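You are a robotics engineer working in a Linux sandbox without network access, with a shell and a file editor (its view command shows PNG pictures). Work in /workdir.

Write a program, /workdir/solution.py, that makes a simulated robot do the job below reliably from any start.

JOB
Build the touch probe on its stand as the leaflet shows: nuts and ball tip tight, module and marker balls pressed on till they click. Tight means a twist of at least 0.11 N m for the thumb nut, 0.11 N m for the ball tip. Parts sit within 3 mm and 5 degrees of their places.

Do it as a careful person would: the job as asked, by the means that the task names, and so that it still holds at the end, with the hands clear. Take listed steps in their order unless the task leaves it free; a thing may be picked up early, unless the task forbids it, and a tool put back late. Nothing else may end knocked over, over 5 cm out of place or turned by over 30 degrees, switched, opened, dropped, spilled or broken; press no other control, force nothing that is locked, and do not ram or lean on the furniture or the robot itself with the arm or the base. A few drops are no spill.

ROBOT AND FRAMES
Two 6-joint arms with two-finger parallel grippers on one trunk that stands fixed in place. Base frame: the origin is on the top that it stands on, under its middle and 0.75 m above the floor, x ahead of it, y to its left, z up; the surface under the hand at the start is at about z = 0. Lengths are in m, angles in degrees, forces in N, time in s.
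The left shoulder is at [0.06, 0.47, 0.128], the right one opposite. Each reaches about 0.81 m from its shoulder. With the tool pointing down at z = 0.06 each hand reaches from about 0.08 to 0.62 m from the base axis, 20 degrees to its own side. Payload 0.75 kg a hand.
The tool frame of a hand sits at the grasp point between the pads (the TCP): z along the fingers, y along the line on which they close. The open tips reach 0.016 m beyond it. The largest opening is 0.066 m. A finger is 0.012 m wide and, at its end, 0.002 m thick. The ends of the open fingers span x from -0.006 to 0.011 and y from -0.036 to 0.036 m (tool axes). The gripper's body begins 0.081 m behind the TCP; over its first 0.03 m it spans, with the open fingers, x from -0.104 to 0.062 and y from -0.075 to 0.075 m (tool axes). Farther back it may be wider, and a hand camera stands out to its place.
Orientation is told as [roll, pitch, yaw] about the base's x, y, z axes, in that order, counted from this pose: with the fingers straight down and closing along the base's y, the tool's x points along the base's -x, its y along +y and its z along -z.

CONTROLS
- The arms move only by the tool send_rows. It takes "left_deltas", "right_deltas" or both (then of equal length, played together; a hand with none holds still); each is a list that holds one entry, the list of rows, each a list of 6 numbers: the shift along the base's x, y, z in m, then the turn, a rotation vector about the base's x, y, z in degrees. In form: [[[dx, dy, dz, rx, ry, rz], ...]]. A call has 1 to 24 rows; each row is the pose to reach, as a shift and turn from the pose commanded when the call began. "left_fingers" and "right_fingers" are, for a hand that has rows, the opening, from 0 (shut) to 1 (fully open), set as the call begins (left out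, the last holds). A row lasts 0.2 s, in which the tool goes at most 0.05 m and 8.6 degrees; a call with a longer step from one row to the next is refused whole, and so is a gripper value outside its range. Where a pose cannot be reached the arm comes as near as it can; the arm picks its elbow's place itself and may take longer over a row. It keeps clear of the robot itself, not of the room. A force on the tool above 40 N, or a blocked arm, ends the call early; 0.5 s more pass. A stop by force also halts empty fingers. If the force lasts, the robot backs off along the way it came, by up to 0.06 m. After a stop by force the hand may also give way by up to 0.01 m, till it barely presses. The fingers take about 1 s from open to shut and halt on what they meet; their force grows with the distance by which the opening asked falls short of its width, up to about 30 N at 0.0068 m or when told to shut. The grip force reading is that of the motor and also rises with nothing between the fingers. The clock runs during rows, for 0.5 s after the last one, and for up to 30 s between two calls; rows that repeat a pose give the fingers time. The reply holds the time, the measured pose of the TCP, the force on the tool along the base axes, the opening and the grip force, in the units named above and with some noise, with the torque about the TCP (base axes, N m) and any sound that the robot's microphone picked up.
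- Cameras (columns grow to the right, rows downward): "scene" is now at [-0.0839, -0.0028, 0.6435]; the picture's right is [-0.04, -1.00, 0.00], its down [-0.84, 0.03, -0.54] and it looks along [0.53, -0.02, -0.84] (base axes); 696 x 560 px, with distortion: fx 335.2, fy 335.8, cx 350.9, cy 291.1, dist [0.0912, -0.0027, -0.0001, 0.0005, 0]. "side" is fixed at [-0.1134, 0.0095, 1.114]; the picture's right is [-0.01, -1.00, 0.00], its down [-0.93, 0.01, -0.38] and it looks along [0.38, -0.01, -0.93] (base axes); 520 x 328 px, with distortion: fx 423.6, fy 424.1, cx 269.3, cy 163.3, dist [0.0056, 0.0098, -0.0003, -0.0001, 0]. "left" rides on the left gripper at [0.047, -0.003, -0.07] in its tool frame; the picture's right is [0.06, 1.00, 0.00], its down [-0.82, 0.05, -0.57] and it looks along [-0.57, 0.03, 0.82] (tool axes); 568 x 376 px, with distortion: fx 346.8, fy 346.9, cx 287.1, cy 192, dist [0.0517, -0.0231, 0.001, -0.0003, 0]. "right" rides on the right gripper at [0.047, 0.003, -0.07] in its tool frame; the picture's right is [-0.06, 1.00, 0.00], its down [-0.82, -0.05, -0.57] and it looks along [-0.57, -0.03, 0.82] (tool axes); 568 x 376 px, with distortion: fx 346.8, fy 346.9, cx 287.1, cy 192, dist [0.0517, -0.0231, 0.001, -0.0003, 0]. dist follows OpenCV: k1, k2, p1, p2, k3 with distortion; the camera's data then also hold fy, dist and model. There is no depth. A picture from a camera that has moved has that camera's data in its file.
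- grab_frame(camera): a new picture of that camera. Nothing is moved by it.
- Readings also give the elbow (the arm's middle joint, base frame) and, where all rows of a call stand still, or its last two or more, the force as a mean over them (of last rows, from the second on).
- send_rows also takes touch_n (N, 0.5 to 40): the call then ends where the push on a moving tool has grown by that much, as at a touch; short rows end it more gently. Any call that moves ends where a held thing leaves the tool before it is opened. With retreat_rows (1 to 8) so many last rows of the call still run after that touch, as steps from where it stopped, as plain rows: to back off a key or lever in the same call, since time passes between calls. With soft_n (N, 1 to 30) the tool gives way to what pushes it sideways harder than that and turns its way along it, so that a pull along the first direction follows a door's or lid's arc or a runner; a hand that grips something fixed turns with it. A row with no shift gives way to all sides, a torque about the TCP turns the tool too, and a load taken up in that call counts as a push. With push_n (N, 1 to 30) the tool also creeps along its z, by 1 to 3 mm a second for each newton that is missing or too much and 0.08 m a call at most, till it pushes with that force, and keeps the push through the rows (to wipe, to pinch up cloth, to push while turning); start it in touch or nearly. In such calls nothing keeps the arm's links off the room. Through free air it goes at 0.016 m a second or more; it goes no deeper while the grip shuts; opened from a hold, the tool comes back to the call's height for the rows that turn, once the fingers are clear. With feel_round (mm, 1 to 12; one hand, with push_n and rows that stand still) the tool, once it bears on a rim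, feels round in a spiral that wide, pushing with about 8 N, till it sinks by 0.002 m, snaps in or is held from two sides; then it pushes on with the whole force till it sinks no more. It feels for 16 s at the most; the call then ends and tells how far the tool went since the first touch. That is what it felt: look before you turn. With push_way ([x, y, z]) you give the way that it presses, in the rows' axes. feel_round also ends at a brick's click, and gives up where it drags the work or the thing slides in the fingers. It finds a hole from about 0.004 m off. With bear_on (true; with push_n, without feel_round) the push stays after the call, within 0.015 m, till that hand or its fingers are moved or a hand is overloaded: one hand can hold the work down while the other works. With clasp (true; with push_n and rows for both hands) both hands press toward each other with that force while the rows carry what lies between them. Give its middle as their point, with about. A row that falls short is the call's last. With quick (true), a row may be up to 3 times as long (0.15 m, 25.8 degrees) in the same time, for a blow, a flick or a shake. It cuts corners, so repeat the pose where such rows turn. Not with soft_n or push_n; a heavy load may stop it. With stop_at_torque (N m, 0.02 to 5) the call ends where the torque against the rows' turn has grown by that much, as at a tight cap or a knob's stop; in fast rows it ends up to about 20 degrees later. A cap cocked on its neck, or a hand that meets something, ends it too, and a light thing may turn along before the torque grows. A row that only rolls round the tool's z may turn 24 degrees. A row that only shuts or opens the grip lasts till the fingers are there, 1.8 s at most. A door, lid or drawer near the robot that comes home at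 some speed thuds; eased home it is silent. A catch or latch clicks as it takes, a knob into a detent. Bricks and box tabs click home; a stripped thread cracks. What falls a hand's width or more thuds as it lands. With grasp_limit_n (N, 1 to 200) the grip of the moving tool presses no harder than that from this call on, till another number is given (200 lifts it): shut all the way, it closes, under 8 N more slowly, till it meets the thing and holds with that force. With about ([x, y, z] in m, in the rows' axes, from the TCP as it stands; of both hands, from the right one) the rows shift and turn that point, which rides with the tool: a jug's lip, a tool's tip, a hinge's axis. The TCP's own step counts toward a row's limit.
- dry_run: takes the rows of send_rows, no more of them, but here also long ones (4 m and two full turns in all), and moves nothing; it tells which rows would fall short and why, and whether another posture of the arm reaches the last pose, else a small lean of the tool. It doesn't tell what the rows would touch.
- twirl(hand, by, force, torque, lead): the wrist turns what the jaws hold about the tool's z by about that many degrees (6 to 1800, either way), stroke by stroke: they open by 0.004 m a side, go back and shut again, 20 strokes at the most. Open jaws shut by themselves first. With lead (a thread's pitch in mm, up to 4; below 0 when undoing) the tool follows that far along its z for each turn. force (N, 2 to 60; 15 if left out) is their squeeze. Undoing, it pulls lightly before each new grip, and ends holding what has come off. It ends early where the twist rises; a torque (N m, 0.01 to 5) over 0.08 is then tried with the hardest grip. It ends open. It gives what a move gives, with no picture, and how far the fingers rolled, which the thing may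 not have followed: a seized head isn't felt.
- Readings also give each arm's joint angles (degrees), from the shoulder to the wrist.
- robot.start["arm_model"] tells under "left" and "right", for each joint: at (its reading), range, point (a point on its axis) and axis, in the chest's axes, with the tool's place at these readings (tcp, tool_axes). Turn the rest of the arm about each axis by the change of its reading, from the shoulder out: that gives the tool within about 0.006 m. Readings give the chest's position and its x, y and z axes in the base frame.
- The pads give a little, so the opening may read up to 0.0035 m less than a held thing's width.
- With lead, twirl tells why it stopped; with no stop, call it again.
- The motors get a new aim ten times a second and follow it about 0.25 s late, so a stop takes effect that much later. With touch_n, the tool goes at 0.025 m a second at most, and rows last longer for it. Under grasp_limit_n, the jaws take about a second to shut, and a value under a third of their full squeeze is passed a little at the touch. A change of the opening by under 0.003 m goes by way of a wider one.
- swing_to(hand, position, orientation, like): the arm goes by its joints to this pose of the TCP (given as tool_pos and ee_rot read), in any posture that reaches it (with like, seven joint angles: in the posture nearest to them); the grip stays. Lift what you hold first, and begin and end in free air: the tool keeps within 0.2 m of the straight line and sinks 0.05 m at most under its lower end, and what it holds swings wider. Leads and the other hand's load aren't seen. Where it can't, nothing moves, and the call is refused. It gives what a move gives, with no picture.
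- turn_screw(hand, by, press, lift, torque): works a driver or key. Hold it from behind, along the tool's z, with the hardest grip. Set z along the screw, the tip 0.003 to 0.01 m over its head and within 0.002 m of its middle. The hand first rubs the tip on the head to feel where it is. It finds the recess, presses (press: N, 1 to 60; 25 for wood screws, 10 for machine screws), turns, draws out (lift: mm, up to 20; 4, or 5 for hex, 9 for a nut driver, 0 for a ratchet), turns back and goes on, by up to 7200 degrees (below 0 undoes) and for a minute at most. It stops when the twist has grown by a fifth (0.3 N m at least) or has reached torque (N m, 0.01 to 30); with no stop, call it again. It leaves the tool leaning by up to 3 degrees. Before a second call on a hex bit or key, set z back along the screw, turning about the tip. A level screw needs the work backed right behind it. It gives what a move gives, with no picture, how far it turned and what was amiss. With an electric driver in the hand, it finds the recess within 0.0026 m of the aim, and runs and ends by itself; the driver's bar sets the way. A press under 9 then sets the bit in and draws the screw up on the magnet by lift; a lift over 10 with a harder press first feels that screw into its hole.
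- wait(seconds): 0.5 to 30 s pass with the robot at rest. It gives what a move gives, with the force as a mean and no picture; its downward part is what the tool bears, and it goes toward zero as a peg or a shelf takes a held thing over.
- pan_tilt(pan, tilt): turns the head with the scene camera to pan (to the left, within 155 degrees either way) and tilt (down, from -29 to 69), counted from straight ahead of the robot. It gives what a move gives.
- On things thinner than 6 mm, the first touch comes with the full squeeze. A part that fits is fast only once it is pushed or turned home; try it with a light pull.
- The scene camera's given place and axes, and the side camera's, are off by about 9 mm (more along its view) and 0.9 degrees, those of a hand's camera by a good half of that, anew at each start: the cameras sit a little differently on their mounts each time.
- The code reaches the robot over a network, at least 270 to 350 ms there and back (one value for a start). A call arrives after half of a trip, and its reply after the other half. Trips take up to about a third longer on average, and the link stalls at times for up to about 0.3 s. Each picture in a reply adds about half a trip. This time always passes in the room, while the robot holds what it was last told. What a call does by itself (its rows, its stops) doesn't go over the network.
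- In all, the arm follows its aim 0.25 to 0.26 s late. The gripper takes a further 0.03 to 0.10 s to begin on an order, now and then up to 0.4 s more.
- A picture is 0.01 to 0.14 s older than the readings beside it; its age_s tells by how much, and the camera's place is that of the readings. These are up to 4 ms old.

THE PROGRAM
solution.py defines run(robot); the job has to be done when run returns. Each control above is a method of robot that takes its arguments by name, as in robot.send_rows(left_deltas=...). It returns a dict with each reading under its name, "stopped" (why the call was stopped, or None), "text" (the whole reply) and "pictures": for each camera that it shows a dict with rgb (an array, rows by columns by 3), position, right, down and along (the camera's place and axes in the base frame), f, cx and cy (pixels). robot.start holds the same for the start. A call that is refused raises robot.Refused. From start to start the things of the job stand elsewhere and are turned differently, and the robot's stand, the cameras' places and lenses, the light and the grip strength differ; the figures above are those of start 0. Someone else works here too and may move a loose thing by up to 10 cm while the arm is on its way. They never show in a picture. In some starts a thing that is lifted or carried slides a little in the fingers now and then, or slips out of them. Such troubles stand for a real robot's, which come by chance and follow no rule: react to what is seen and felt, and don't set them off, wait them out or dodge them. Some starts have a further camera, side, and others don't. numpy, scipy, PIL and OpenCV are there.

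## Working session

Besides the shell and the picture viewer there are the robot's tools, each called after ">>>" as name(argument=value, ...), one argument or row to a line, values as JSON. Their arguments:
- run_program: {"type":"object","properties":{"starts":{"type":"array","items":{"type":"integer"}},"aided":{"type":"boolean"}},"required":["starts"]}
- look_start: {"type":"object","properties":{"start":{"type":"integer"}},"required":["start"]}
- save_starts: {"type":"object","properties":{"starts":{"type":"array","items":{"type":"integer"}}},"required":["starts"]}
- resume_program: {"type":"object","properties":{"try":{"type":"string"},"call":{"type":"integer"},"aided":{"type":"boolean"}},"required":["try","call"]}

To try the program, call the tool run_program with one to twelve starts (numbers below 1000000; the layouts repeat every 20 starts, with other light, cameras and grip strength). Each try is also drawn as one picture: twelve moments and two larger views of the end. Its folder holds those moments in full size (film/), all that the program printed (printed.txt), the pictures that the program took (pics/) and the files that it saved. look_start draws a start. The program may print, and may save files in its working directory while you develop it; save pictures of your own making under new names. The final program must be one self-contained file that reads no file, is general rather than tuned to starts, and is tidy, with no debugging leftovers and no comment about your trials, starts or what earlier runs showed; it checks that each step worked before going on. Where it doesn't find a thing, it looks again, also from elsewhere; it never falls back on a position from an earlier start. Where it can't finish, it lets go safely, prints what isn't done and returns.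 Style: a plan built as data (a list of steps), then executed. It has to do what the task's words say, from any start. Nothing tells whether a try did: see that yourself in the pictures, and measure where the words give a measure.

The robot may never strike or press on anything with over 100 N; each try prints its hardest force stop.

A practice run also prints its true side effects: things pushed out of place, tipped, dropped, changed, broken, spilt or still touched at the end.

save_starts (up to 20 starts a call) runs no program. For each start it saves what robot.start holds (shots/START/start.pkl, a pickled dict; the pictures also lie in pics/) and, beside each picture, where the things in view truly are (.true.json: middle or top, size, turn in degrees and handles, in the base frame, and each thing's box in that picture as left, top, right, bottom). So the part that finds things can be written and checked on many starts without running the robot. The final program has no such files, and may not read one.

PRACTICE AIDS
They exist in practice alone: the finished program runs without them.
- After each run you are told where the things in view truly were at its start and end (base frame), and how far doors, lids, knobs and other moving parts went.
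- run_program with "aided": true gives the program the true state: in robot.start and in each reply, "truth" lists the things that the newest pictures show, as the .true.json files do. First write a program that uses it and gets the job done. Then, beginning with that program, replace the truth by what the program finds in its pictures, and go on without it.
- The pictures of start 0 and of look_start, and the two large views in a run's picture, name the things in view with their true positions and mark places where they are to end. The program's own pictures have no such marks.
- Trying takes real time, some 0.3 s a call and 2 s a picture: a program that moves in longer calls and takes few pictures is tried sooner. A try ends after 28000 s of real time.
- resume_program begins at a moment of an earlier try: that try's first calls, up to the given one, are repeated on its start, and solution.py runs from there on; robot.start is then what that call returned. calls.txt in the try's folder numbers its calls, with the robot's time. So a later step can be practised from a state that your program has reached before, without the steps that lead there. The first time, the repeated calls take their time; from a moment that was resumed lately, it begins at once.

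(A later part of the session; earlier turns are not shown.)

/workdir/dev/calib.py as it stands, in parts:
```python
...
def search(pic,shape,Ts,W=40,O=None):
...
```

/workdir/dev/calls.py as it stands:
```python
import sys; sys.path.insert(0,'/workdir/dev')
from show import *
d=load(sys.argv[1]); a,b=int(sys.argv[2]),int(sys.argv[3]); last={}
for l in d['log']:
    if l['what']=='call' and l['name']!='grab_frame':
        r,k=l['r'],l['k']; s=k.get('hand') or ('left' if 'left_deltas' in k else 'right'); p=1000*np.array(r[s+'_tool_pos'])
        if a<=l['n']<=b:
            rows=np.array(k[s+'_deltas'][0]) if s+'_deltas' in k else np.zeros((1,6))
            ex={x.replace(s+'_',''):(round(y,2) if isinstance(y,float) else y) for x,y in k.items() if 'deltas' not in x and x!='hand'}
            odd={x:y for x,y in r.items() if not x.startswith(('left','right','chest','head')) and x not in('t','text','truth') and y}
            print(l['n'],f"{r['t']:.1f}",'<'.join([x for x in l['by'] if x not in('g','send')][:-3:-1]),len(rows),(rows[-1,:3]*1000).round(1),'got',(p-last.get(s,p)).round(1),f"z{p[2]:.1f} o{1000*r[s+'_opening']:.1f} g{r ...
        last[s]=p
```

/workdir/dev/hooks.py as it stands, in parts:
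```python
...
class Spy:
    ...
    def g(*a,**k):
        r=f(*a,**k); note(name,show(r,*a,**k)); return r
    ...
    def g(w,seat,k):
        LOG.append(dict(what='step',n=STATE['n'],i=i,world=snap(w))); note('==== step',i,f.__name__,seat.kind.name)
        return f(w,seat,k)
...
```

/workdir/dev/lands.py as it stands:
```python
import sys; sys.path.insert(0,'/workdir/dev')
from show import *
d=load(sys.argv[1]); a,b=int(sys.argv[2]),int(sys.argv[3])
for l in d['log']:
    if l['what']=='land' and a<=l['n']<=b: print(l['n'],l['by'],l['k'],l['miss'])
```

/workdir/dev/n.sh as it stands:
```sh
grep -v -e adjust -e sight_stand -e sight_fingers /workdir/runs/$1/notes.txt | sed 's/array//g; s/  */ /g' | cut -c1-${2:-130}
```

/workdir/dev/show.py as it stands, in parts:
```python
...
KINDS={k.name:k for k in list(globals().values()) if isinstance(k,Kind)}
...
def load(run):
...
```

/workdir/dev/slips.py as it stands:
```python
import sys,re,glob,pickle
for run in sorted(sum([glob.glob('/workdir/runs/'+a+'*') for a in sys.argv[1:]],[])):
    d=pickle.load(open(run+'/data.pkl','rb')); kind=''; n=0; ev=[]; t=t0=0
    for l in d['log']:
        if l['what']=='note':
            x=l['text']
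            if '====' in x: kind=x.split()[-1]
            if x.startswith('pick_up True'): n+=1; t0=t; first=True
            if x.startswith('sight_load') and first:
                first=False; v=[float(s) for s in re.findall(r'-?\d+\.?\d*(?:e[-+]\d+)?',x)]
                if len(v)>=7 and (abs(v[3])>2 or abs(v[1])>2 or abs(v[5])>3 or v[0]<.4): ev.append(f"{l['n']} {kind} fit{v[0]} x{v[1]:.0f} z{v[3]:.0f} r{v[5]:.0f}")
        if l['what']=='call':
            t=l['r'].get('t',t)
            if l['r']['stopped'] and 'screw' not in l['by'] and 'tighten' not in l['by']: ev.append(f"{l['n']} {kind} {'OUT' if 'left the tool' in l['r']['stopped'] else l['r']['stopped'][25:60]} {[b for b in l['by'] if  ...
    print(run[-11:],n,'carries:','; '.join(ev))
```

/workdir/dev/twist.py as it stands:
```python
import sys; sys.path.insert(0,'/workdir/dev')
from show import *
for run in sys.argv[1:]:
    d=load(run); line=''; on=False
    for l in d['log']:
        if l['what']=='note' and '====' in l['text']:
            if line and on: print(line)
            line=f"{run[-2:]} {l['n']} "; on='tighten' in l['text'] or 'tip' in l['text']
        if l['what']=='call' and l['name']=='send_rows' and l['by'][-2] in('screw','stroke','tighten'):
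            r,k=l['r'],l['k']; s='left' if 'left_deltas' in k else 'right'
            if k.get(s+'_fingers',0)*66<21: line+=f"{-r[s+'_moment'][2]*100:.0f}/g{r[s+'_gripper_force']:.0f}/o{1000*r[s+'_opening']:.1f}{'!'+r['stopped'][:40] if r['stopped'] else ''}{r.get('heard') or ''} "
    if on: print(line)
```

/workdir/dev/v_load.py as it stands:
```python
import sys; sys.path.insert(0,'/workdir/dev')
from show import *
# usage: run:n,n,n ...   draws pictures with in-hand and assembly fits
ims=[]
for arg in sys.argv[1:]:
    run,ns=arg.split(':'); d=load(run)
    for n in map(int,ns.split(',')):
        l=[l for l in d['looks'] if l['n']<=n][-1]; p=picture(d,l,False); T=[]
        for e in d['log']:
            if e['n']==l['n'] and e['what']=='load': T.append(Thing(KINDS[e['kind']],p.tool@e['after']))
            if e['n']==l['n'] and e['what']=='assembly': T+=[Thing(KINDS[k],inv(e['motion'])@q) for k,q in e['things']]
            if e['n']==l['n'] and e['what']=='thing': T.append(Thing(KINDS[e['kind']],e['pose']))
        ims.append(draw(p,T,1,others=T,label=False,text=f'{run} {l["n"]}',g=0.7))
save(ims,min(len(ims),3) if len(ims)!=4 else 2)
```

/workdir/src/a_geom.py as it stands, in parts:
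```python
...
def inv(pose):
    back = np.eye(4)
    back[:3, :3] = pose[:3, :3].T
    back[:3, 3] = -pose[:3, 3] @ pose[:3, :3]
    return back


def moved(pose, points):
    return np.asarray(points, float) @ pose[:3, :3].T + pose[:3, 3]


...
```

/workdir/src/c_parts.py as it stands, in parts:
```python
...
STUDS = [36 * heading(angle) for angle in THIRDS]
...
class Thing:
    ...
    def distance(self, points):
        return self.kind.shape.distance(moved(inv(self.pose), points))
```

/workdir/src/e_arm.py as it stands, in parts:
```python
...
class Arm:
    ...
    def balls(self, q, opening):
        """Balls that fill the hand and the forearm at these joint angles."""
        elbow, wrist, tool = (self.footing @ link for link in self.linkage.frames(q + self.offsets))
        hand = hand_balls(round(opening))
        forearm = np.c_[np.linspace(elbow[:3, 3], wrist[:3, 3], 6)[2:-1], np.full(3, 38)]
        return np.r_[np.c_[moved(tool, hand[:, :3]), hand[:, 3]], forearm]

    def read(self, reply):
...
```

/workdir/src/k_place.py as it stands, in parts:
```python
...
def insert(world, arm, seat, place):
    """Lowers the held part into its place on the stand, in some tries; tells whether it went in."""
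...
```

```bash
cd /workdir && bash dev/n.sh 024_start49 130 | sed -n '/step 15/,$p' | grep -v -e plan_grasp -e sight_ass| head -50;  bash dev/n.sh 024_start58 130 | sed -n '1,/step 1 /p' | grep -v -e sight_ass | head -50; python dev/calls.py 024_start49 946 948 | cut -c1-200;  python dev/calls.py 024_start49 986 988 | cut -c1-200; python dev/calls.py 024_start58 270 273 | cut -c1-200
```

```text
869 ==== step 15 build_in probe stem
873 judge stem [ 347.74 -342.07 39.64] tilt 0 score 0.82 views 2 true (([ 351., -340., 36.]), 0, -110.0)
881 pick_up True opening 19.8 grip-plan [ 0.37 0. -0.6 -0.18 -0.02 -0.11]
884 sight_load 0.66 [ 1.77 -0.09 0.14 0.08 1.16 -0.01]
888 sink to 57.0 at 54.4 miss [-0.37 1.26] askew [ 0.1 -0. 0.1] F [0.9 1.5 2.5]
892 sink to -3.0 at 5.9 miss [0.23 2.45] askew [ 0. 0. -0.] F [-0.9 -1.3 7.6]
892 insert True
895 seated 1.4 0.57 [-0.1 -0.3 1.4 -0.4 0.4 0. ] true (([328., -52., 104.]), 1, -62.0)
895 ==== step 16 build_in marker star
899 judge star [481.81 22.49 8.62] tilt 0 score 0.59 views 2 true (([494., 23., 7.]), 0, 80.0)
906 pick_up True opening 11.9 grip-plan [-0.77 0. -0.18 0.07 -0.01 -0.12]
909 sight_load 0.53 [ 0.4 -0.03 1.14 0.04 0.99 0.23]
911 sink to 2.7 at 9.1 miss [ 1.95 -0.49] askew [-0.3 0.4 0. ] F [-3.9 -3. 9.1]
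912 sink to 2.7 at 10.7 miss [-0.27 0.12] askew [-0.5 0.5 0.1] F [-3.5 -2. 9.2]
913 sink to 2.7 at 9.7 miss [-0.12 0.08] askew [-0.5 0.2 0.2] F [-3. -2.9 8.3]
915 sight_load 0.39 [-0.45 -0.03 -3.54 -0.08 -6.97 0.23]
917 sink to 2.7 at 10.8 miss [ 1.22 -0.35] askew [-0.5 0.3 -0. ] F [-3.1 -2.1 9. ]
918 sink to 2.7 at 10.2 miss [-0.3 0.82] askew [-0.5 0.5 0.4] F [-2.1 -1.3 8.7]
919 sink to 2.7 at 8.7 miss [ 1.71 -0.24] askew [-0.4 0.3 -0. ] F [-1.2 -0.4 7.4]
921 sight_load 0.47 [-0.91 0.02 -3.42 -0.03 -7.32 -0.01]
923 sink to 2.7 at 9.9 miss [0.03 0.04] askew [-0.4 0.3 0.2] F [-1.8 -0.4 10.4]
924 sink to 2.7 at 8.8 miss [-0.48 -0.29] askew [-0.2 0.2 0.2] F [-1.1 -0.2 9.3]
925 sink to 2.7 at 8.8 miss [ 1.99 -0.34] askew [-0.1 0.2 0.1] F [-1.7 -0.1 6.9]
925 insert False
929 sight_load 0.47 [ 0.18 0.06 -5.18 0.01 -8.02 -0.29]
934 sink to -2.0 at -2.5 miss [ 0.19 -0.8 ] askew [-0. -0.2 -0.4] F [ 0. -1. 4.5]
936 set_down [ 130.7 -132.1 12. 12. 140.4]
936 ==== step 16 build_in marker star
940 judge star [ 131.27 -125.77 4.91] tilt 0 score 0.59 views 2 true (([ 142., -122., 7.]), 0, 111.0)
947 pick_up True opening 13.0 grip-plan [-1.29 0. -1.16 0.01 -0.31 0.21]
948 insert False
956 look_around (([ 127.11, -147.82, 59.09]), 19)
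956 ==== step 16 build_in marker star
960 judge star [ 128.17 -139.52 3.76] tilt 0 score 0.61 views 2 true (([ 139., -136., 7.]), 0, 111.0)
967 pick_up True opening 11.9 grip-plan [ 0.3 0. 0.04 0.16 -0.14 0.02]
970 sight_load 0.62 [ 0.44 -0.19 0.11 -0.03 0.65 0.61]
973 sink to 2.7 at 3.5 miss [ 0.23 -0.37] askew [-0.2 0.1 0.1] F [-0.1 1. 9.1]
973 sink to -3.0 at 3.5 miss [ 0.23 -0.37] askew [-0.2 0.1 0.1] F [-0.1 1. 9.1]
973 insert True
976 seated 4.6 0.6 [ 0. 0.2 4.6 -0.2 0. -0.7] true (([334., -61., 138.]), 1, 32.0)
976 ==== step 17 build_in ball tip
980 judge tip [ 230.54 -549.01 23.38] tilt 0 score 0.59 views 2 true (([ 232., -548., 24.]), 0, 31.0)
987 pick_up True opening 14.1 grip-plan [ 0.48 0. -0.34 0.09 -0.02 0.27]
988 insert False
996 look_around (([323.46, -51.48, 202.01]), 19)
996 ==== step 17 build_in ball tip
1001 judge tip [ 325.73 -163.67 8.95] tilt 96 score 0.47 views 2 true (([ 325., -163., 10.]), 96, -100.0)
1011 pick_up False opening 36.1 
1011 ==== step 17 build_in ball tip
1015 judge tip [ 325.71 -163.68 8.9 ] tilt 95 score 0.48 views 2 true (([ 325., -163., 10.]), 96, -100.0)
36 ==== step 0 build_in amplifier module
105 survey 19
105 ==== step 0 build_in amplifier module
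105 plan_grasp module cost 6.2 left open 34 lean 20
109 judge module [398.99 359.42 17.04] tilt 1 score 0.60 views 2 true (([395., 356., 20.]), 0, -112.0)
109 plan_grasp module cost 6.3 left open 34 lean 20
117 pick_up True opening 19.0 grip-plan [-0.6 0. -1.62 0.28 0.03 -0.16]
121 sight_load 0.79 [-0.02 -0.06 -0.52 -0.33 0.62 0.16]
124 sink to 3.2 at 2.9 miss [0.95 0.25] askew [ 0.3 -0.1 0.1] F [-4.2 5.7 6. ]
124 sink to 0.3 at 2.9 miss [0.95 0.25] askew [ 0.3 -0.1 0.1] F [-4.2 5.7 6. ]
131 click_home False
133 sight_load 0.81 [ 0.09 0.02 -0.05 -0.03 0.44 -0.12]
135 sink to 3.2 at 9.8 miss [0.25 2.5 ] askew [0.7 0.2 0. ] F [-0.5 0. 10.3]
135 sink to 0.3 at 9.8 miss [0.25 2.5 ] askew [0.7 0.2 0. ] F [-0.5 0. 10.3]
141 click_home False
143 sight_load 0.27 [0. 0. 0. 0. 0. 0.]
143 insert False
147 sight_load 0.36 [ 8.02 -0.07 -1.36 0.06 25. -0.22]
151 sink to -2.0 at 5.1 miss [-39.23 -13.47] askew [-2.4 7.5 -7.9] F [-1. 3.9 8.7]
153 set_down [190. -51.3 0. 0. 15. ]
153 ==== step 0 build_in amplifier module
153 plan_grasp module cost 4.8 right open 34 lean 0
159 judge module [229.32 -34.43 12.21] tilt 50 score 0.72 views 2 true (([222., -36., 14.]), 51, 113.0)
159 plan_grasp module cost 6.7 right open 34 lean 20
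166 pick_up True opening 18.8 grip-plan [ 0.68 0. -1.24 0.17 -0.06 -0.2 ]
169 sight_load 0.73 [-0.6 -0.11 -0.18 -0.07 1.36 0.26]
171 sink to 3.2 at 4.2 miss [ 0.22 -2.07] askew [-0.4 -0. -0.2] F [-0.2 -0.7 5.9]
171 sink to 0.3 at 4.2 miss [ 0.22 -2.07] askew [-0.4 -0. -0.2] F [-0.2 -0.7 5.9]
179 click_home False
181 sight_load 0.75 [ 0.09 -0.01 -0.14 0.05 0.22 0. ]
185 sink to 3.2 at 3.5 miss [ 0.06 -1.39] askew [-0.2 0.3 -0.1] F [-1.8 -1.3 7.8]
185 sink to 0.3 at 3.5 miss [ 0.06 -1.39] askew [-0.2 0.3 -0.1] F [-1.8 -1.3 7.8]
191 click_home False
193 sight_load 0.76 [-0. -0.02 -0. 0.04 0.04 -0.01]
196 sink to 3.2 at 4.3 miss [ 0.17 -0.96] askew [-0.2 -0. 0.2] F [-1.9 -1.5 6.1]
196 sink to 0.3 at 4.3 miss [ 0.17 -0.96] askew [-0.2 -0. 0.2] F [-1.9 -1.5 6.1]
203 click_home False
205 sight_load 0.75 [-0. 0.01 -0.02 -0.01 -0.02 0.01]
208 sink to 3.2 at 3.8 miss [ 0.93 -1.13] askew [-0.2 -0. 0.1] F [-2.4 -2.5 6.5]
208 sink to 0.3 at 3.8 miss [ 0.93 -1.13] askew [-0.2 -0. 0.1] F [-2.4 -2.5 6.5]
215 click_home False
217 sight_load 0.75 [ 0.02 0. -0.04 0. 0.04 0.04]
220 sink to 3.2 at 4.5 miss [-0.52 -0.9 ] askew [-0.5 0.2 0.3] F [-1.6 -1.8 7.5]
220 sink to 0.3 at 4.5 miss [-0.52 -0.9 ] askew [-0.5 0.2 0.3] F [-1.6 -1.8 7.5]
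226 click_home False
228 sight_load 0.78 [ 0.07 0.01 -0.08 -0.02 0.09 -0.05]
231 sink to 3.2 at 4.1 miss [ 1.11 -1.48] askew [-0.5 -0. 0. ] F [-1.6 -0.5 5.7]
231 sink to 0.3 at 4.1 miss [ 1.11 -1.48] askew [-0.5 -0. 0. ] F [-1.6 -0.5 5.7]
237 click_home False
239 sight_load 0.76 [-0.09 -0.03 0.11 0.07 -0.09 0.03]
946 2035.3 set_fingers<pick_up 2 [0. 0. 0.] got [-0.2 -0.6 -1.1] z19.1 o11.7 g33 F [-0.7, -1.0, 2.0] {'fingers': 0.0} 
947 2037.3 move<back_off 6 [-0.5  3.4 43.7] got [-1.4 -2.  34.3] z53.4 o13.0 g1 F [0.4, 0.3, -3.5]  
948 2038.5 move<fly 14 [183.   92.8 126. ] got [0.8 2.1 5.5] z58.9 o0.0 g26 F [0.8, 1.3, 1.5]  {'stopped': 'stopped in row 2 (right hand): the held thing left the tool; the commanded pose is now the m
986 2122.1 set_fingers<pick_up 2 [0. 0. 0.] got [-0.3  0.1 -0.3] z19.5 o20.9 g33 F [0.4, -0.3, 3.9] {'fingers': 0.0} 
987 2124.1 move<back_off 6 [ 3.5 -0.8 41.2] got [-2.   1.8 35.1] z54.6 o14.1 g32 F [-0.6, -0.8, -2.9]  
988 2128.9 move<fly 18 [ 82.8 505.9 149.8] got [ 89.9 498.4 147.7] z202.3 o0.0 g26 F [-0.4, -1.1, -0.5]  {'stopped': 'stopped in row 18 (right hand): the held thing left the tool; the commanded pose i
270 535.9 relax<click_home 3 [ 8.5 12.8 33.3] got [-0.1  0.   0.2] z61.8 o18.8 g27 F [0.7, 1.2, 1.4]  
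271 538.0 move<back_off 6 [ 0.8  0.1 37.6] got [-1.8 -0.4 28.6] z90.4 o18.8 g27 F [0.5, 0.5, -3.2]  
272 541.1 move<fly 11 [-149.1  -17.9  -44.7] got [-144.1  -16.7  -26.1] z64.3 o1.4 g0 F [0.8, 0.8, 2.9]  
273 542.1 land<land 10 [  0.9  -0.6 -15.1] got [-0.4 -0.1 -0.2] z64.1 o0.0 g22 F [1.0, 0.1, 0.5]  {'stopped': 'stopped in row 1 (right hand): the held thing left the tool; the commanded pose is now th
```

```bash
cd /workdir && python dev/calls.py 024_start58 120 141 | cut -c1-170; bash dev/n.sh 024_start58 130 | grep sight_ass | head -12;  bash dev/n.sh 024_start58 130 | sed -n '1,/step 1 /p' | tail -14; python dev/v_load.py 024_start58:121,133,143,169,181,205
```

```text
120 263.9 land<land 10 [ -0.9  -0.1 -12. ] got [ -1.4  -0.8 -10.2] z76.4 o19.0 g27 F [0.3, -1.5, 1.2]  
122 267.4 land<land 10 [-2.1  0.1 -9.8] got [ -3.6   0.4 -10.6] z65.8 o19.0 g27 F [1.2, -1.8, 1.4]  
123 270.2 land<land 10 [  0.8  -0.1 -10.5] got [ 0.6 -0.2 -8. ] z57.8 o19.0 g27 F [-1.8, 4.2, 4.4]  
124 271.5 lower<sink 2 [-0.   0.  -2.2] got [-0.1 -0.3 -1. ] z56.8 o19.0 g27 F [-4.2, 5.7, 6.0]  
125 272.9 press<click_home 3 [-1.3  2.9 -6.7] got [ 0.1  0.  -0.6] z56.2 o19.0 g27 F [-1.1, 0.9, 9.6]  
126 274.3 press<click_home 3 [-1.3  3.  -6.7] got [ 0.1 -0.1 -0.2] z56.0 o19.0 g27 F [-1.0, 2.7, 12.0]  
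127 275.7 press<click_home 3 [-1.4  3.1 -6.6] got [ 0.1  0.1 -0.2] z55.8 o19.0 g27 F [3.4, -4.8, 16.1]  
128 277.2 press<click_home 3 [-1.4  3.1 -6.5] got [ 0.1  0.  -0.1] z55.7 o19.0 g27 F [2.5, -7.2, 19.5]  
129 278.6 press<click_home 3 [-1.4  3.2 -6.5] got [-0.2  0.2 -0.2] z55.5 o19.0 g27 F [6.3, -11.5, 22.5]  
130 280.1 press<click_home 3 [-1.5  3.3 -6.4] got [ 0.1  0.1 -0.1] z55.4 o19.0 g27 F [4.3, -9.7, 24.5]  
131 281.6 relax<click_home 3 [  9.8 -19.2  50.1] got [-0.3 -0.3 -0.1] z55.3 o19.0 g27 F [1.2, -4.3, -2.2]  
132 284.6 land<land 11 [-1.1  0.1 17.5] got [ 2.   0.4 25.6] z80.9 o19.0 g27 F [0.5, -1.0, 1.3]  
134 288.1 land<land 10 [ -0.9   0.5 -14.7] got [ -2.   -0.4 -15.8] z65.1 o19.0 g28 F [0.2, 1.4, 1.0]  
135 290.9 land<land 10 [  0.2   0.3 -10.4] got [ 0.1 -1.7 -1.5] z63.6 o19.0 g27 F [-0.5, 0.0, 10.3]  
136 292.3 press<click_home 3 [-1.3  3.  -6.8] got [ 0.2 -0.5 -0.5] z63.1 o19.0 g27 F [3.9, -5.2, 14.1]  
137 293.7 press<click_home 3 [-1.4  3.1 -6.7] got [-0.3  0.4 -0.3] z62.8 o19.0 g27 F [0.1, -0.6, 14.8]  
138 295.1 press<click_home 3 [-1.4  3.1 -6.7] got [ 0.   0.1 -0.4] z62.4 o19.0 g27 F [4.2, -7.8, 17.9]  
139 296.5 press<click_home 3 [-1.4  3.2 -6.6] got [ 0.   0.2 -0.1] z62.3 o19.0 g27 F [4.0, -7.0, 20.7]  
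140 297.9 press<click_home 3 [-1.5  3.3 -6.5] got [ 0.   0.7 -0.3] z62.0 o19.0 g28 F [5.1, -10.0, 23.4]  
141 299.4 relax<click_home 3 [  8.4 -16.9  48.5] got [-0.4  0.  -0.1] z61.9 o19.0 g28 F [1.2, -2.6, 0.7]  
121 sight_assembly 0.85 [0.75 0.6 0.13 0.24] stand [338.2 -48.6 0.1 0. 0.4]
133 sight_assembly 0.84 [-0.4 0.35 0.02 -0.07] stand [337.8 -48.2 0.1 0. 0.3]
169 sight_assembly 0.8 [-0.14 -1.24 -0.16 -0.14] stand [337.7 -49.5 -0. 0. 0.2]
181 sight_assembly 0.83 [-0.17 -0.14 -0.23 -0.06] stand [337.5 -49.6 -0.2 0. 0.1]
193 sight_assembly 0.82 [0.01 0.13 0.1 0.03] stand [337.5 -49.5 -0.1 0. 0.1]
205 sight_assembly 0.82 [-0.13 -0.13 0.13 -0.06] stand [337.4 -49.6 -0. 0. 0.1]
217 sight_assembly 0.83 [ 0.13 -0.15 -0.17 0.02] stand [337.5 -49.8 -0.2 0. 0.1]
228 sight_assembly 0.84 [-0.27 -0.08 0.23 -0. ] stand [337.3 -49.8 0. 0. 0.1]
239 sight_assembly 0.82 [ 0.02 0.16 -0.16 -0. ] stand [337.3 -49.7 -0.1 0. 0.1]
251 sight_assembly 0.83 [-0.08 -0.12 0.15 -0.02] stand [337.2 -49.8 0. 0. 0.1]
262 sight_assembly 0.83 [ 0.22 0.01 -0.02 0.02] stand [337.4 -49.8 0. 0. 0.1]
302 sight_assembly 0.86 [ 1.97 -1.53 0.31 2.19] stand [339.4 -51.3 0.3 0. 2.3]
287 ==== step 0 build_in amplifier module
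287 plan_grasp module cost 4.8 right open 34 lean 0
292 judge module [191.79 -64.45 10.17] tilt 0 score 0.65 views 2 true (([185., -66., 12.]), 0, 135.0)
292 plan_grasp module cost 4.8 right open 34 lean 0
299 pick_up True opening 18.9 grip-plan [-1.36 0. -1.81 0.32 -0.17 0.03]
302 sight_load 0.84 [-0.58 -0.21 -0.16 0.03 0.41 0.05]
302 sight_assembly 0.86 [ 1.97 -1.53 0.31 2.19] stand [339.4 -51.3 0.3 0. 2.3]
306 sink to 3.2 at 2.3 miss [ 0.2 -1.01] askew [-0.4 0.2 0. ] F [ 0.3 -0.8 8.1]
306 sink to 0.3 at 2.3 miss [ 0.2 -1.01] askew [-0.4 0.2 0. ] F [ 0.3 -0.8 8.1]
309 click_home True
309 insert True
312 sight_assembly 0.85 [-0.21 -0.18 -0.27 -0.02] stand [339.2 -51.5 0.1 0. 2.3]
312 seated -0.1 0.79 [-0. 0.1 -0.1 0.2 -0. -0.1] true (([332., -52., 42.]), 1, 92.0)
312 ==== step 1 build_in sensor ring
```

View /workdir/tmp/a.png

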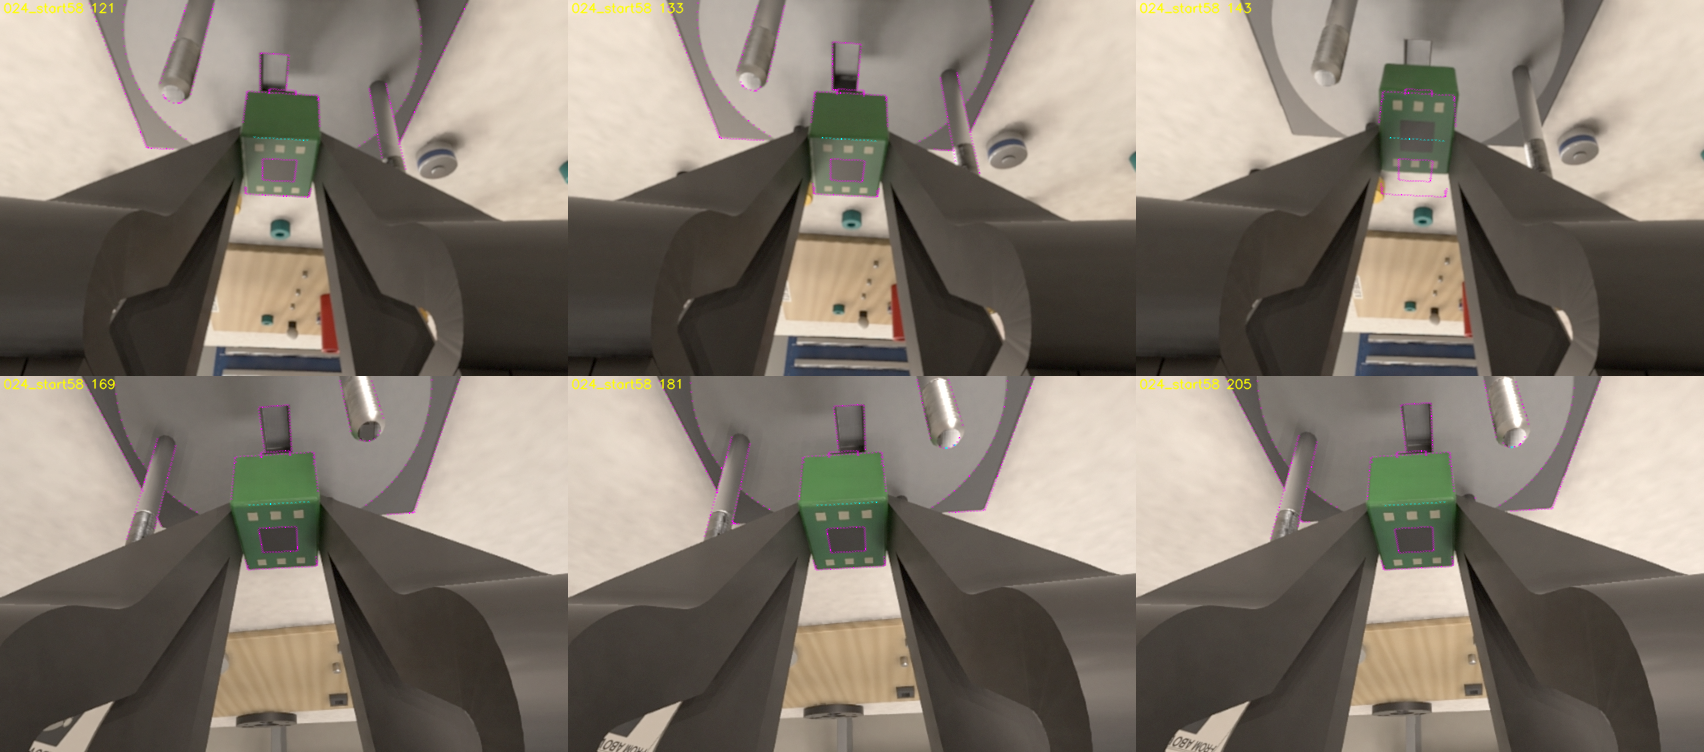

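```bash
cd /workdir && cat > dev/sum.py <<'EOF'
"""one line per step: python dev/sum.py RUN... [-k kind] [-t (troubled steps only)]"""
import sys,re,glob
args=sys.argv[1:]; kind=None; trouble='-t' in args; args=[a for a in args if a!='-t']
if '-k' in args: i=args.index('-k'); kind=args[i+1]; args=args[:i]+args[i+2:]
num=lambda s:[float(x) for x in re.findall(r'-?\d+\.?\d*(?:e[-+]\d+)?',s)]
for run in sorted(sum([glob.glob('/workdir/runs/'+a+'*') for a in args],[])):
    rows=[]; last=None; plan=''
    for l in open(run+'/notes.txt'):
        w=l.split()
        if len(w)<2 or not w[0].isdigit(): continue
        if w[1]=='====':
            if w[3]!=last: rows.append([f"{run.split('start')[-1]}:{w[0]} {w[-1]}{'*' if w[4]=='tighten' else ''}"])
            else: rows[-1].append(f'|{w[0]}')
            last=w[3]; continue
        if not rows: continue
        r=rows[-1]
        if w[1]=='plan_grasp': plan=f"{w[5][0].upper()}{w[9]}/c{w[4]}" if len(w)>5 else 'inf'
        elif w[1]=='judge':
            t,s=num(l.split('tilt')[1])[:2]
            if t>4 or s<.45: r.append(f'j{t:.0f}/{s}')
        elif w[1]=='pick_up': r.append(plan+('' if w[2]=='True' else ' NOPICK'))
        elif w[1]=='sight_load':
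            v=num(l)[1:]
            if v[0]<.4 or abs(v[1])>2 or abs(v[3])>2 or abs(v[5])>3: r.append(f'(f{v[0]} x{v[1]:.0f} z{v[3]:.0f} r{v[5]:.0f})')
        elif w[1]=='sight_assembly':
            v=num(l)[1:]
            if v[0]<.45 or max(map(abs,v[1:3]))>2.5: r.append(f'(A{v[0]} {v[1]:.0f},{v[2]:.0f})')
        elif w[1]=='sink':
            if not(r[-1]==w[5]): r.append(w[5])
        elif w[1]=='click_home': r.append('click' if w[2]=='True' else 'noclick')
        elif w[1]=='insert': r.append('in' if w[2]=='True' else 'FAIL')
        elif w[1]=='seated': r.append(f'[{w[2]}/{w[3]}]')
        elif w[1] in('set_down','look_around','survey'): r.append(w[1])
        elif w[1]=='!': r.append(' '.join(w[2:]))
    for r in rows:
        s=' '.join(r)
        if (kind is None or kind in r[0]) and (not trouble or re.search(r'\||\(|noclick|!',s)): print(s[:int(1500)])
EOF
python dev/sum.py 024_start4[369] 024_start58 | cut -c1-220;  python dev/sum.py 024_start54 | cut -c1-300 | head -2
```

```text
43:36 module survey |105 R10/c6.2 3.7 click in [-0.9/0.79]
43:131 ring j6/0.85 L10/c10.6 38.3 0.2 in [-0.7/0.7]
43:162 cell R20/c14.9 1.8 in [2.5/0.79]
43:184 cell R0/c7.5 1.2 1.1 in [-0.3/0.68]
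43:207 cell R0/c6.3 1.8 in [2.2/0.78]
43:228 plate L20/c5.2 FAIL look_around |251 survey |320 survey |389 j115/0.3 look_around |401 survey |470 survey |539 survey
46:36 module survey |105 L10/c5.8 2.8 click in [-0.9/0.82]
46:130 ring L10/c11.2 40.0 -0.5 in [0.1/0.74]
46:158 cell R10/c8.4 1.2 1.0 in [0.3/0.61]
46:183 cell R0/c5.3 1.3 in [1.3/0.82]
46:203 cell R0/c6.2 1.3 in [1.7/0.81]
46:224 plate L20/c6.7 (A0.0 0,0) 20.0 -0.3 in [0.1/0.48]
46:253 bush R0/c5.1 11.8 0.6 in [0.6/0.78]
46:279 bush R0/c5.4 12.2 0.2 in [0.4/0.78]
46:303 bush R0/c4.6 13.7 0.1 in [-0.1/0.71]
46:327 nut R10/c5.6 7.7 in [6.6/0.71] [0.5/0.66]
46:430 nut R0/c3.8 7.8 in [7.4/0.69] [0.2/0.75]
46:528 nut R0/c3.6 6.6 in [6.7/0.71] [2.0/0.71]
46:626 nut* [0.1/0.69]
46:661 nut* (A0.61 -3,-1) [1.8/0.54] |686 [1.3/0.48]
46:696 nut* [-0.1/0.67] |743 [-0.1/0.71]
46:789 stem R0/c3.4 54.6 4.6 in [1.9/0.6]
46:815 star L20/c6.7 4.9 4.7 in [7.4/0.53]
46:847 tip R0/c3.6 6.8 5.3 in [4.6/0.43]
49:36 module survey |105 R10/c6.2 2.7 click in [-0.3/0.82]
49:129 ring j7/0.84 L10/c11.0 (A0.88 0,-3) 47.4 47.9 47.7 47.6 47.8 47.5 FAIL 0.4 set_down |174 R0/c9.1 (A0.93 -0,4) 41.9 -0.7 in [0.4/0.77]
49:201 cell R0/c6.5 1.9 in [1.4/0.76]
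49:221 cell R20/c14.7 2.7 in [-0.6/0.58]
49:244 cell R0/c6.3 1.1 in [1.0/0.84]
49:265 plate L20/c5.5 (A0.0 0,0) 20.1 -0.2 in [1.1/0.45]
49:292 bush R0/c5.7 12.7 -0.3 in [0.6/0.7]
49:320 bush R0/c5.6 12.9 -0.7 in [0.7/0.78]
49:344 bush R0/c4.7 13.8 -2.7 in [0.6/0.74]
49:369 nut R0/c4.4 7.0 in [6.8/0.72] [2.4/0.72]
49:468 nut R0/c4.9 7.5 in [5.9/0.71] [0.6/0.74]
49:566 nut R20/c11.2 6.9 in [9.8/0.75] [0.3/0.63]
49:666 nut* [0.3/0.69] |705 [-0.2/0.67]
49:715 nut* [0.0/0.65] |762 [1.2/0.41]
49:776 nut* [0.7/0.64] |823 [0.7/0.64]
49:869 stem R0/c3.6 54.4 5.9 in [1.4/0.57]
49:895 star R20/c7.2 9.1 10.7 9.7 (f0.39 x-0 z-4 r-7) 10.8 10.2 8.7 (f0.47 x-1 z-3 r-7) 9.9 8.8 FAIL (f0.47 x0 z-5 r-8) -2.5 set_down |936 R0/c7.1 FAIL look_around |956 R0/c10.3 3.5 in [4.6/0.6]
49:976 tip R0/c4.0 FAIL look_around |996 j96/0.47 R40/c10.6 NOPICK |1011 j95/0.48 R40/c10.5 0.1 set_down |1035 R0/c3.9 6.9 5.0 in [6.6/0.41]
58:36 module survey |105 L20/c6.3 2.9 noclick 9.8 noclick (f0.27 x0 z0 r0) FAIL (f0.36 x8 z-1 r25) 5.1 set_down |153 j50/0.72 R20/c6.7 4.2 noclick 3.5 noclick 4.3 noclick 3.8 noclick 4.5 noclick 4.1 noclick 4.3 noclick 5
58:312 ring j6/0.82 L10/c11.3 48.2 48.0 47.9 48.5 48.3 48.2 47.5 48.2 48.1 FAIL 0.4 set_down |361 R0/c9.1 (A0.92 -1,3) 41.0 0.1 in [0.4/0.65]
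58:389 cell R0/c7.6 7.1 2.4 in [4.4/0.46]
58:410 cell R0/c5.7 1.3 in [2.5/0.48]
58:430 cell R0/c6.0 2.5 in [1.9/0.78]
58:449 plate L20/c5.9 (A0.0 0,0) 19.3 0.5 in [0.4/0.43]
58:476 bush R0/c5.2 13.8 0.8 in [1.8/0.61]
58:501 bush R20/c10.2 (f0.72 x-2 z-0 r-12) 22.1 22.0 13.9 10.9 in [1.7/0.75]
58:528 bush R0/c4.4 11.2 -0.5 in [0.8/0.74]
58:553 nut R0/c4.3 7.5 in [6.4/0.68] [2.4/0.67]
58:651 nut R20/c7.3 8.9 in [10.3/0.76] [-0.1/0.73]
58:752 nut R0/c3.8 NOPICK |766 R0/c3.7 NOPICK |781 R0/c3.7 NOPICK |796 R0/c3.7 NOPICK |810 R0/c3.7 NOPICK |825 R0/c3.8 NOPICK |840 R0/c3.7 NOPICK
54:36 module survey |105 L10/c5.8 4.0 click in [-0.1/0.83]
54:130 ring L10/c11.5 (A0.85 0,-3) 48.1 48.0 47.9 48.1 47.2 47.9 47.8 FAIL 0.2 set_down |179 R0/c9.1 47.8 47.6 47.8 48.0 47.9 47.8 40.0 -0.1 in [-0.3/0.62]
```

```bash
cd /workdir && for r in 49 54 58; do bash dev/n.sh 024_start$r 130 | sed -n '/step 1 /,/step 2 /p' | grep -e sight_ -e sink | cut -c1-95 | head -12; done; python dev/v_load.py 024_start49:144,188 024_start54:145,193 024_start58:327,375
```

```text
144 sight_load 0.79 [ 0.33 -0.94 0.21 0.09 -0.25 -0.51]
144 sight_assembly 0.88 [ 0.35 -3.13 0.17 0.13] stand [330.2 -55.2 0.5 0. -0.1]
146 sink to 42.0 at 47.4 miss [0.11 1.35] askew [0.4 0.1 0.3] F [0.7 1.2 6.4]
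147 sink to 42.0 at 47.4 miss [0.09 0.73] askew [0.4 0.2 0.3] F [ 1.9 -4.5 10.9]
150 sink to 42.0 at 47.4 miss [-0.26 0.06] askew [ 0.4 0.2 -0. ] F [-1.1 2.7 8.5]
152 sight_load 0.82 [ 0.72 0.11 -0.76 -0.48 0.04 -0.61]
152 sight_assembly 0.82 [ 0.04 -0.24 0.1 0.09] stand [330.2 -55.5 0.6 0. 0. ]
154 sink to 42.0 at 47.9 miss [-0.58 0.71] askew [0.2 0.2 0.1] F [ 1.7 -2. 10. ]
155 sink to 42.0 at 47.7 miss [-0.01 0.38] askew [0.4 0.2 0.1] F [ 1.8 -4.4 10.9]
157 sink to 42.0 at 47.6 miss [0.44 0.52] askew [ 0.3 0.1 -0. ] F [ 1.9 -3.6 13. ]
159 sight_load 0.81 [ 0.2 0.04 -0.22 -0.27 0.13 -0.21]
159 sight_assembly 0.83 [-0.29 0.02 0.03 0.08] stand [330. -55.4 0.6 0. 0.1]
147 sight_load 0.78 [ 0.25 -0.91 0.11 0.07 -0.16 -0.26]
147 sight_assembly 0.85 [ 0.03 -2.61 0.13 0.07] stand [328.6 -52.4 0.6 0. 0.4]
149 sink to 42.0 at 48.1 miss [-1.13 1.02] askew [ 0.5 0.2 -0.2] F [ 1.5 -2.2 9.1]
150 sink to 42.0 at 48.0 miss [-0.92 0.75] askew [0.6 0.2 0. ] F [ 1.6 -2.9 10.7]
152 sink to 42.0 at 47.9 miss [-0.27 -0.25] askew [0.6 0.2 0. ] F [-2.1 4.3 6.6]
154 sight_load 0.78 [ 0.02 -0.06 -0.23 -0.04 0.33 0.11]
154 sight_assembly 0.8 [ 0.08 -0.18 0.06 0.11] stand [328.7 -52.6 0.7 0. 0.5]
156 sink to 42.0 at 47.9 miss [-1.12 0.68] askew [ 0.6 0.2 -0.2] F [ 0.6 -1.1 6.2]
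158 sink to 42.0 at 47.9 miss [0.02 1.24] askew [ 0.6 0.4 -0.1] F [ 0.6 -2.2 7.8]
159 sink to 42.0 at 48.1 miss [ 1.35 -0.08] askew [0.4 0.2 0. ] F [ 0. -0.8 7. ]
161 sight_load 0.78 [-0. 0.02 -0.04 -0.06 0.17 0.02]
161 sight_assembly 0.8 [-0.11 -0.12 0.06 0.28] stand [328.6 -52.7 0.7 0. 0.8]
328 sight_load 0.73 [-0.79 -0.9 0.2 -0.23 -0.51 0.06]
328 sight_assembly 0.88 [ 0.73 -2.26 0.13 0.2 ] stand [339.9 -53.8 0.2 0. 2.5]
332 sink to 42.0 at 48.2 miss [-0.91 0.8 ] askew [0.3 0. 0.2] F [-0.9 1.6 7.8]
335 sink to 42.0 at 48.0 miss [0.13 1.02] askew [ 0.3 -0.1 0.2] F [ 1.8 -3.9 11.4]
338 sink to 42.0 at 47.9 miss [0.29 0.28] askew [ 0.2 -0.1 -0. ] F [-1.4 3.1 7.9]
340 sight_load 0.76 [ 0.3 -0.01 -0.47 -0.33 -0.34 -0.36]
340 sight_assembly 0.85 [-0.03 -0.04 0.04 0.06] stand [339.9 -53.8 0.2 0. 2.5]
343 sink to 42.0 at 48.5 miss [0.56 1.65] askew [0.2 0.1 0.2] F [ 0.9 -3.2 9.4]
344 sink to 42.0 at 48.3 miss [-0.57 0.54] askew [0.2 0.1 0.1] F [ 2.2 -3.8 10. ]
345 sink to 42.0 at 48.2 miss [0.15 0.17] askew [0.2 0.1 0.1] F [ 2.3 -5.3 7.6]
347 sight_load 0.75 [ 0.06 0.01 -0.1 -0.11 -0.29 -0.14]
347 sight_assembly 0.85 [-0.1 -0. 0.04 0.06] stand [339.8 -53.8 0.3 0. 2.6]
```

View /workdir/tmp/a.png

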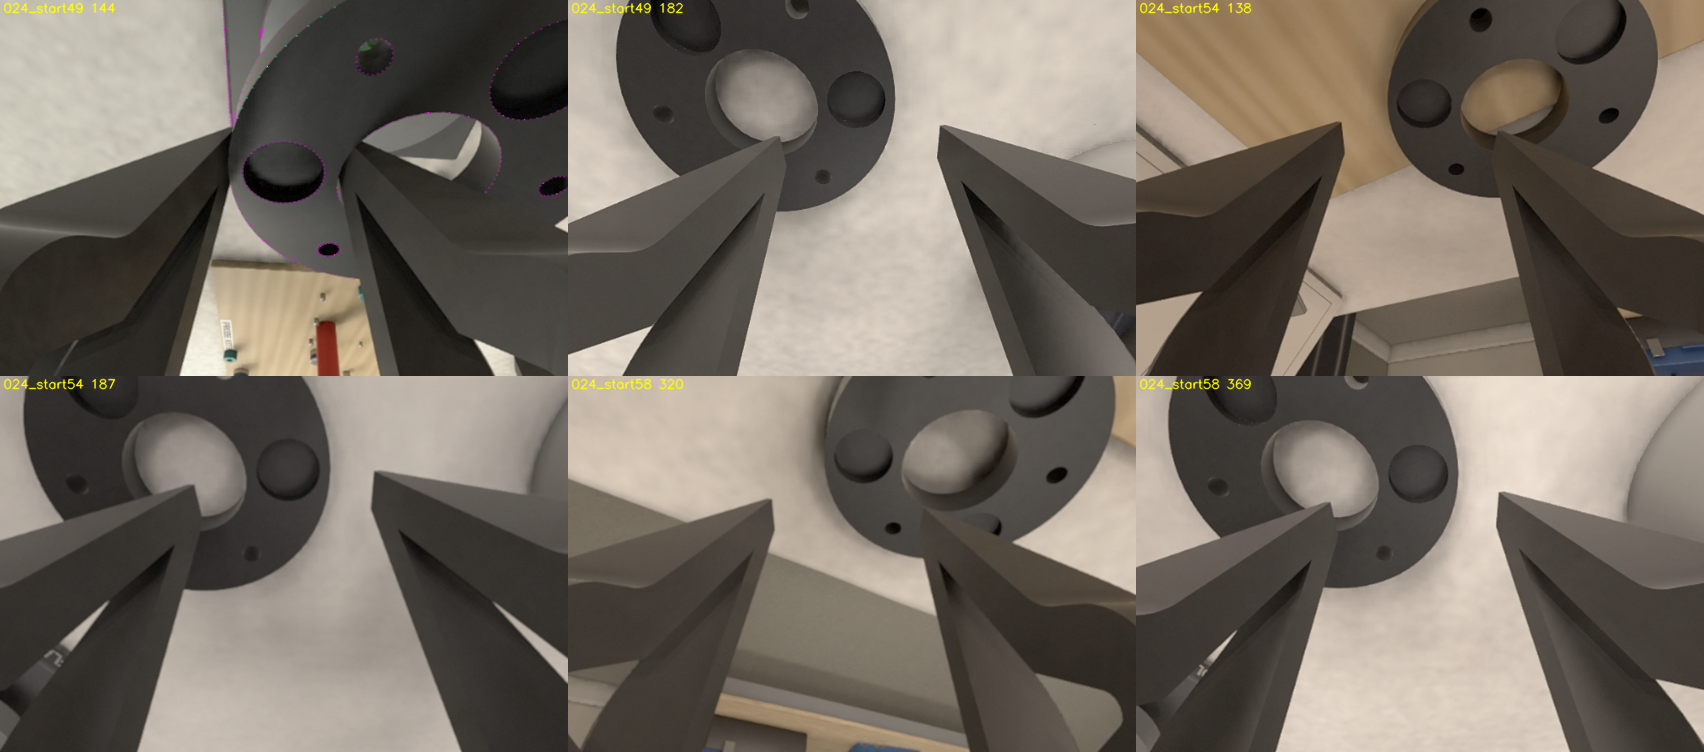

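```bash
cd /workdir
cat > dev/gap.py <<'EOF'
import sys; sys.path.insert(0,'/workdir/dev')
from show import *
d=load(sys.argv[1]); w=d['w']
for n in map(int,sys.argv[2:]):
    l=[l for l in d['log'] if l['what']=='call' and l['n']==n][0]
    a=w.arms['right_deltas' in l['k']]; a.read(l['r'])
    T=[Thing(KINDS[k],p) for k,p in [e for e in d['log'] if e['what']=='assembly' and e['n']<=n][-1]['things']]
    b=a.balls(a.q,a.opening); G=np.array([t.distance(b[:,:3])-b[:,3] for t in T]+[b[:,2]-b[:,3]]); g=G.min(0)
    print(n,[((T+[None])[G[:,i].argmin()] and T[G[:,i].argmin()].kind.name,g[i].round(1),moved(inv(a.pose),b[i,:3]).round(),b[i,3].round(1)) for i in np.argsort(g)[:2]])
    print('  studs in tool',[moved(inv(a.pose)@T[0].pose,s+84*Z).round(1) for s in STUDS],'open',a.opening)
EOF
python dev/gap.py 024_start58 124 135 171 185 220 | sed 's/array//g;s/np.float64//g'; python dev/lands.py 024_start49 1001 1022; python dev/gap.py 024_start49 1009| sed 's/array//g;s/np.float64//g'
```

```text
124 [('stand', (0.6), ([ 10., -24., -34.]), (9.6)), ('stand', (3.3), ([  9., -21., -22.]), (7.4))]
  studs in tool [([ -9.8,  36.8, -20.8]), ([ 19.2, -17.3, -31.8]), ([-39. , -17.1,  -9.5])] open 19.0
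135 [('stand', (4.9), ([  9., -21., -22.]), (7.4)), ('stand', (5.8), ([ 10., -24., -34.]), (9.6))]
  studs in tool [([ -5.7,  36.3, -14.9]), ([ 23.1, -17.8, -26.5]), ([-34.8, -17.6,  -3.4])] open 19.0
171 [('stand', (2.4), ([ 10.,  24., -34.]), (9.6)), ('stand', (4.7), ([  9.,  21., -21.]), (7.4))]
  studs in tool [([ -7.4, -36.2, -19.4]), ([-36.7,  17.6,  -7.7]), ([ 21.3,  17.9, -30.7])] open 18.8
185 [('stand', (1.4), ([ 10.,  24., -34.]), (9.6)), ('stand', (4.1), ([  9.,  21., -22.]), (7.4))]
  studs in tool [([ -8.3, -36.4, -19.7]), ([-37.5,  17.5,  -8.3]), ([ 20.4,  17.8, -31.4])] open 18.8
220 [('stand', (1.8), ([ 10.,  24., -34.]), (9.6)), ('stand', (3.5), ([  9.,  21., -22.]), (7.4))]
  studs in tool [([ -9.1, -36.6, -18.5]), ([-37.8,  17.5,  -6.9]), ([ 20. ,  17.3, -30.3])] open 18.8
1003 pick_up 1 [ 0.67  2.41 -2.22]
1005 pick_up 2 [-0.53 -0.41 -0.19]
1006 <genexpr> 3 [1.28 2.32 3.34]
1007 <genexpr> 4 [0.28 2.2  3.75]
1008 <genexpr> 5 [1.09 1.42 3.67]
1009 <genexpr> 6 [-0.11  2.98  3.8 ]
1017 pick_up 1 [-1.11 -1.33 -4.73]
1019 pick_up 2 [ 0.29 -1.01 -1.89]
1020 <genexpr> 3 [1.1  0.63 3.77]
1021 <genexpr> 4 [1.09 0.64 3.74]
1022 <genexpr> 5 [0.73 1.43 3.55]
1009 [(None, (4.5), ([ 49.,   0., -74.]), (19.0)), (None, (7.9), ([  8., -19.,  14.]), (1.1))]
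  studs in tool [([-57. , 115.2, -23.4]), ([-24.1, 134.3, -72.8]), ([-31.4,  73.3, -61.9])] open 36.2
```

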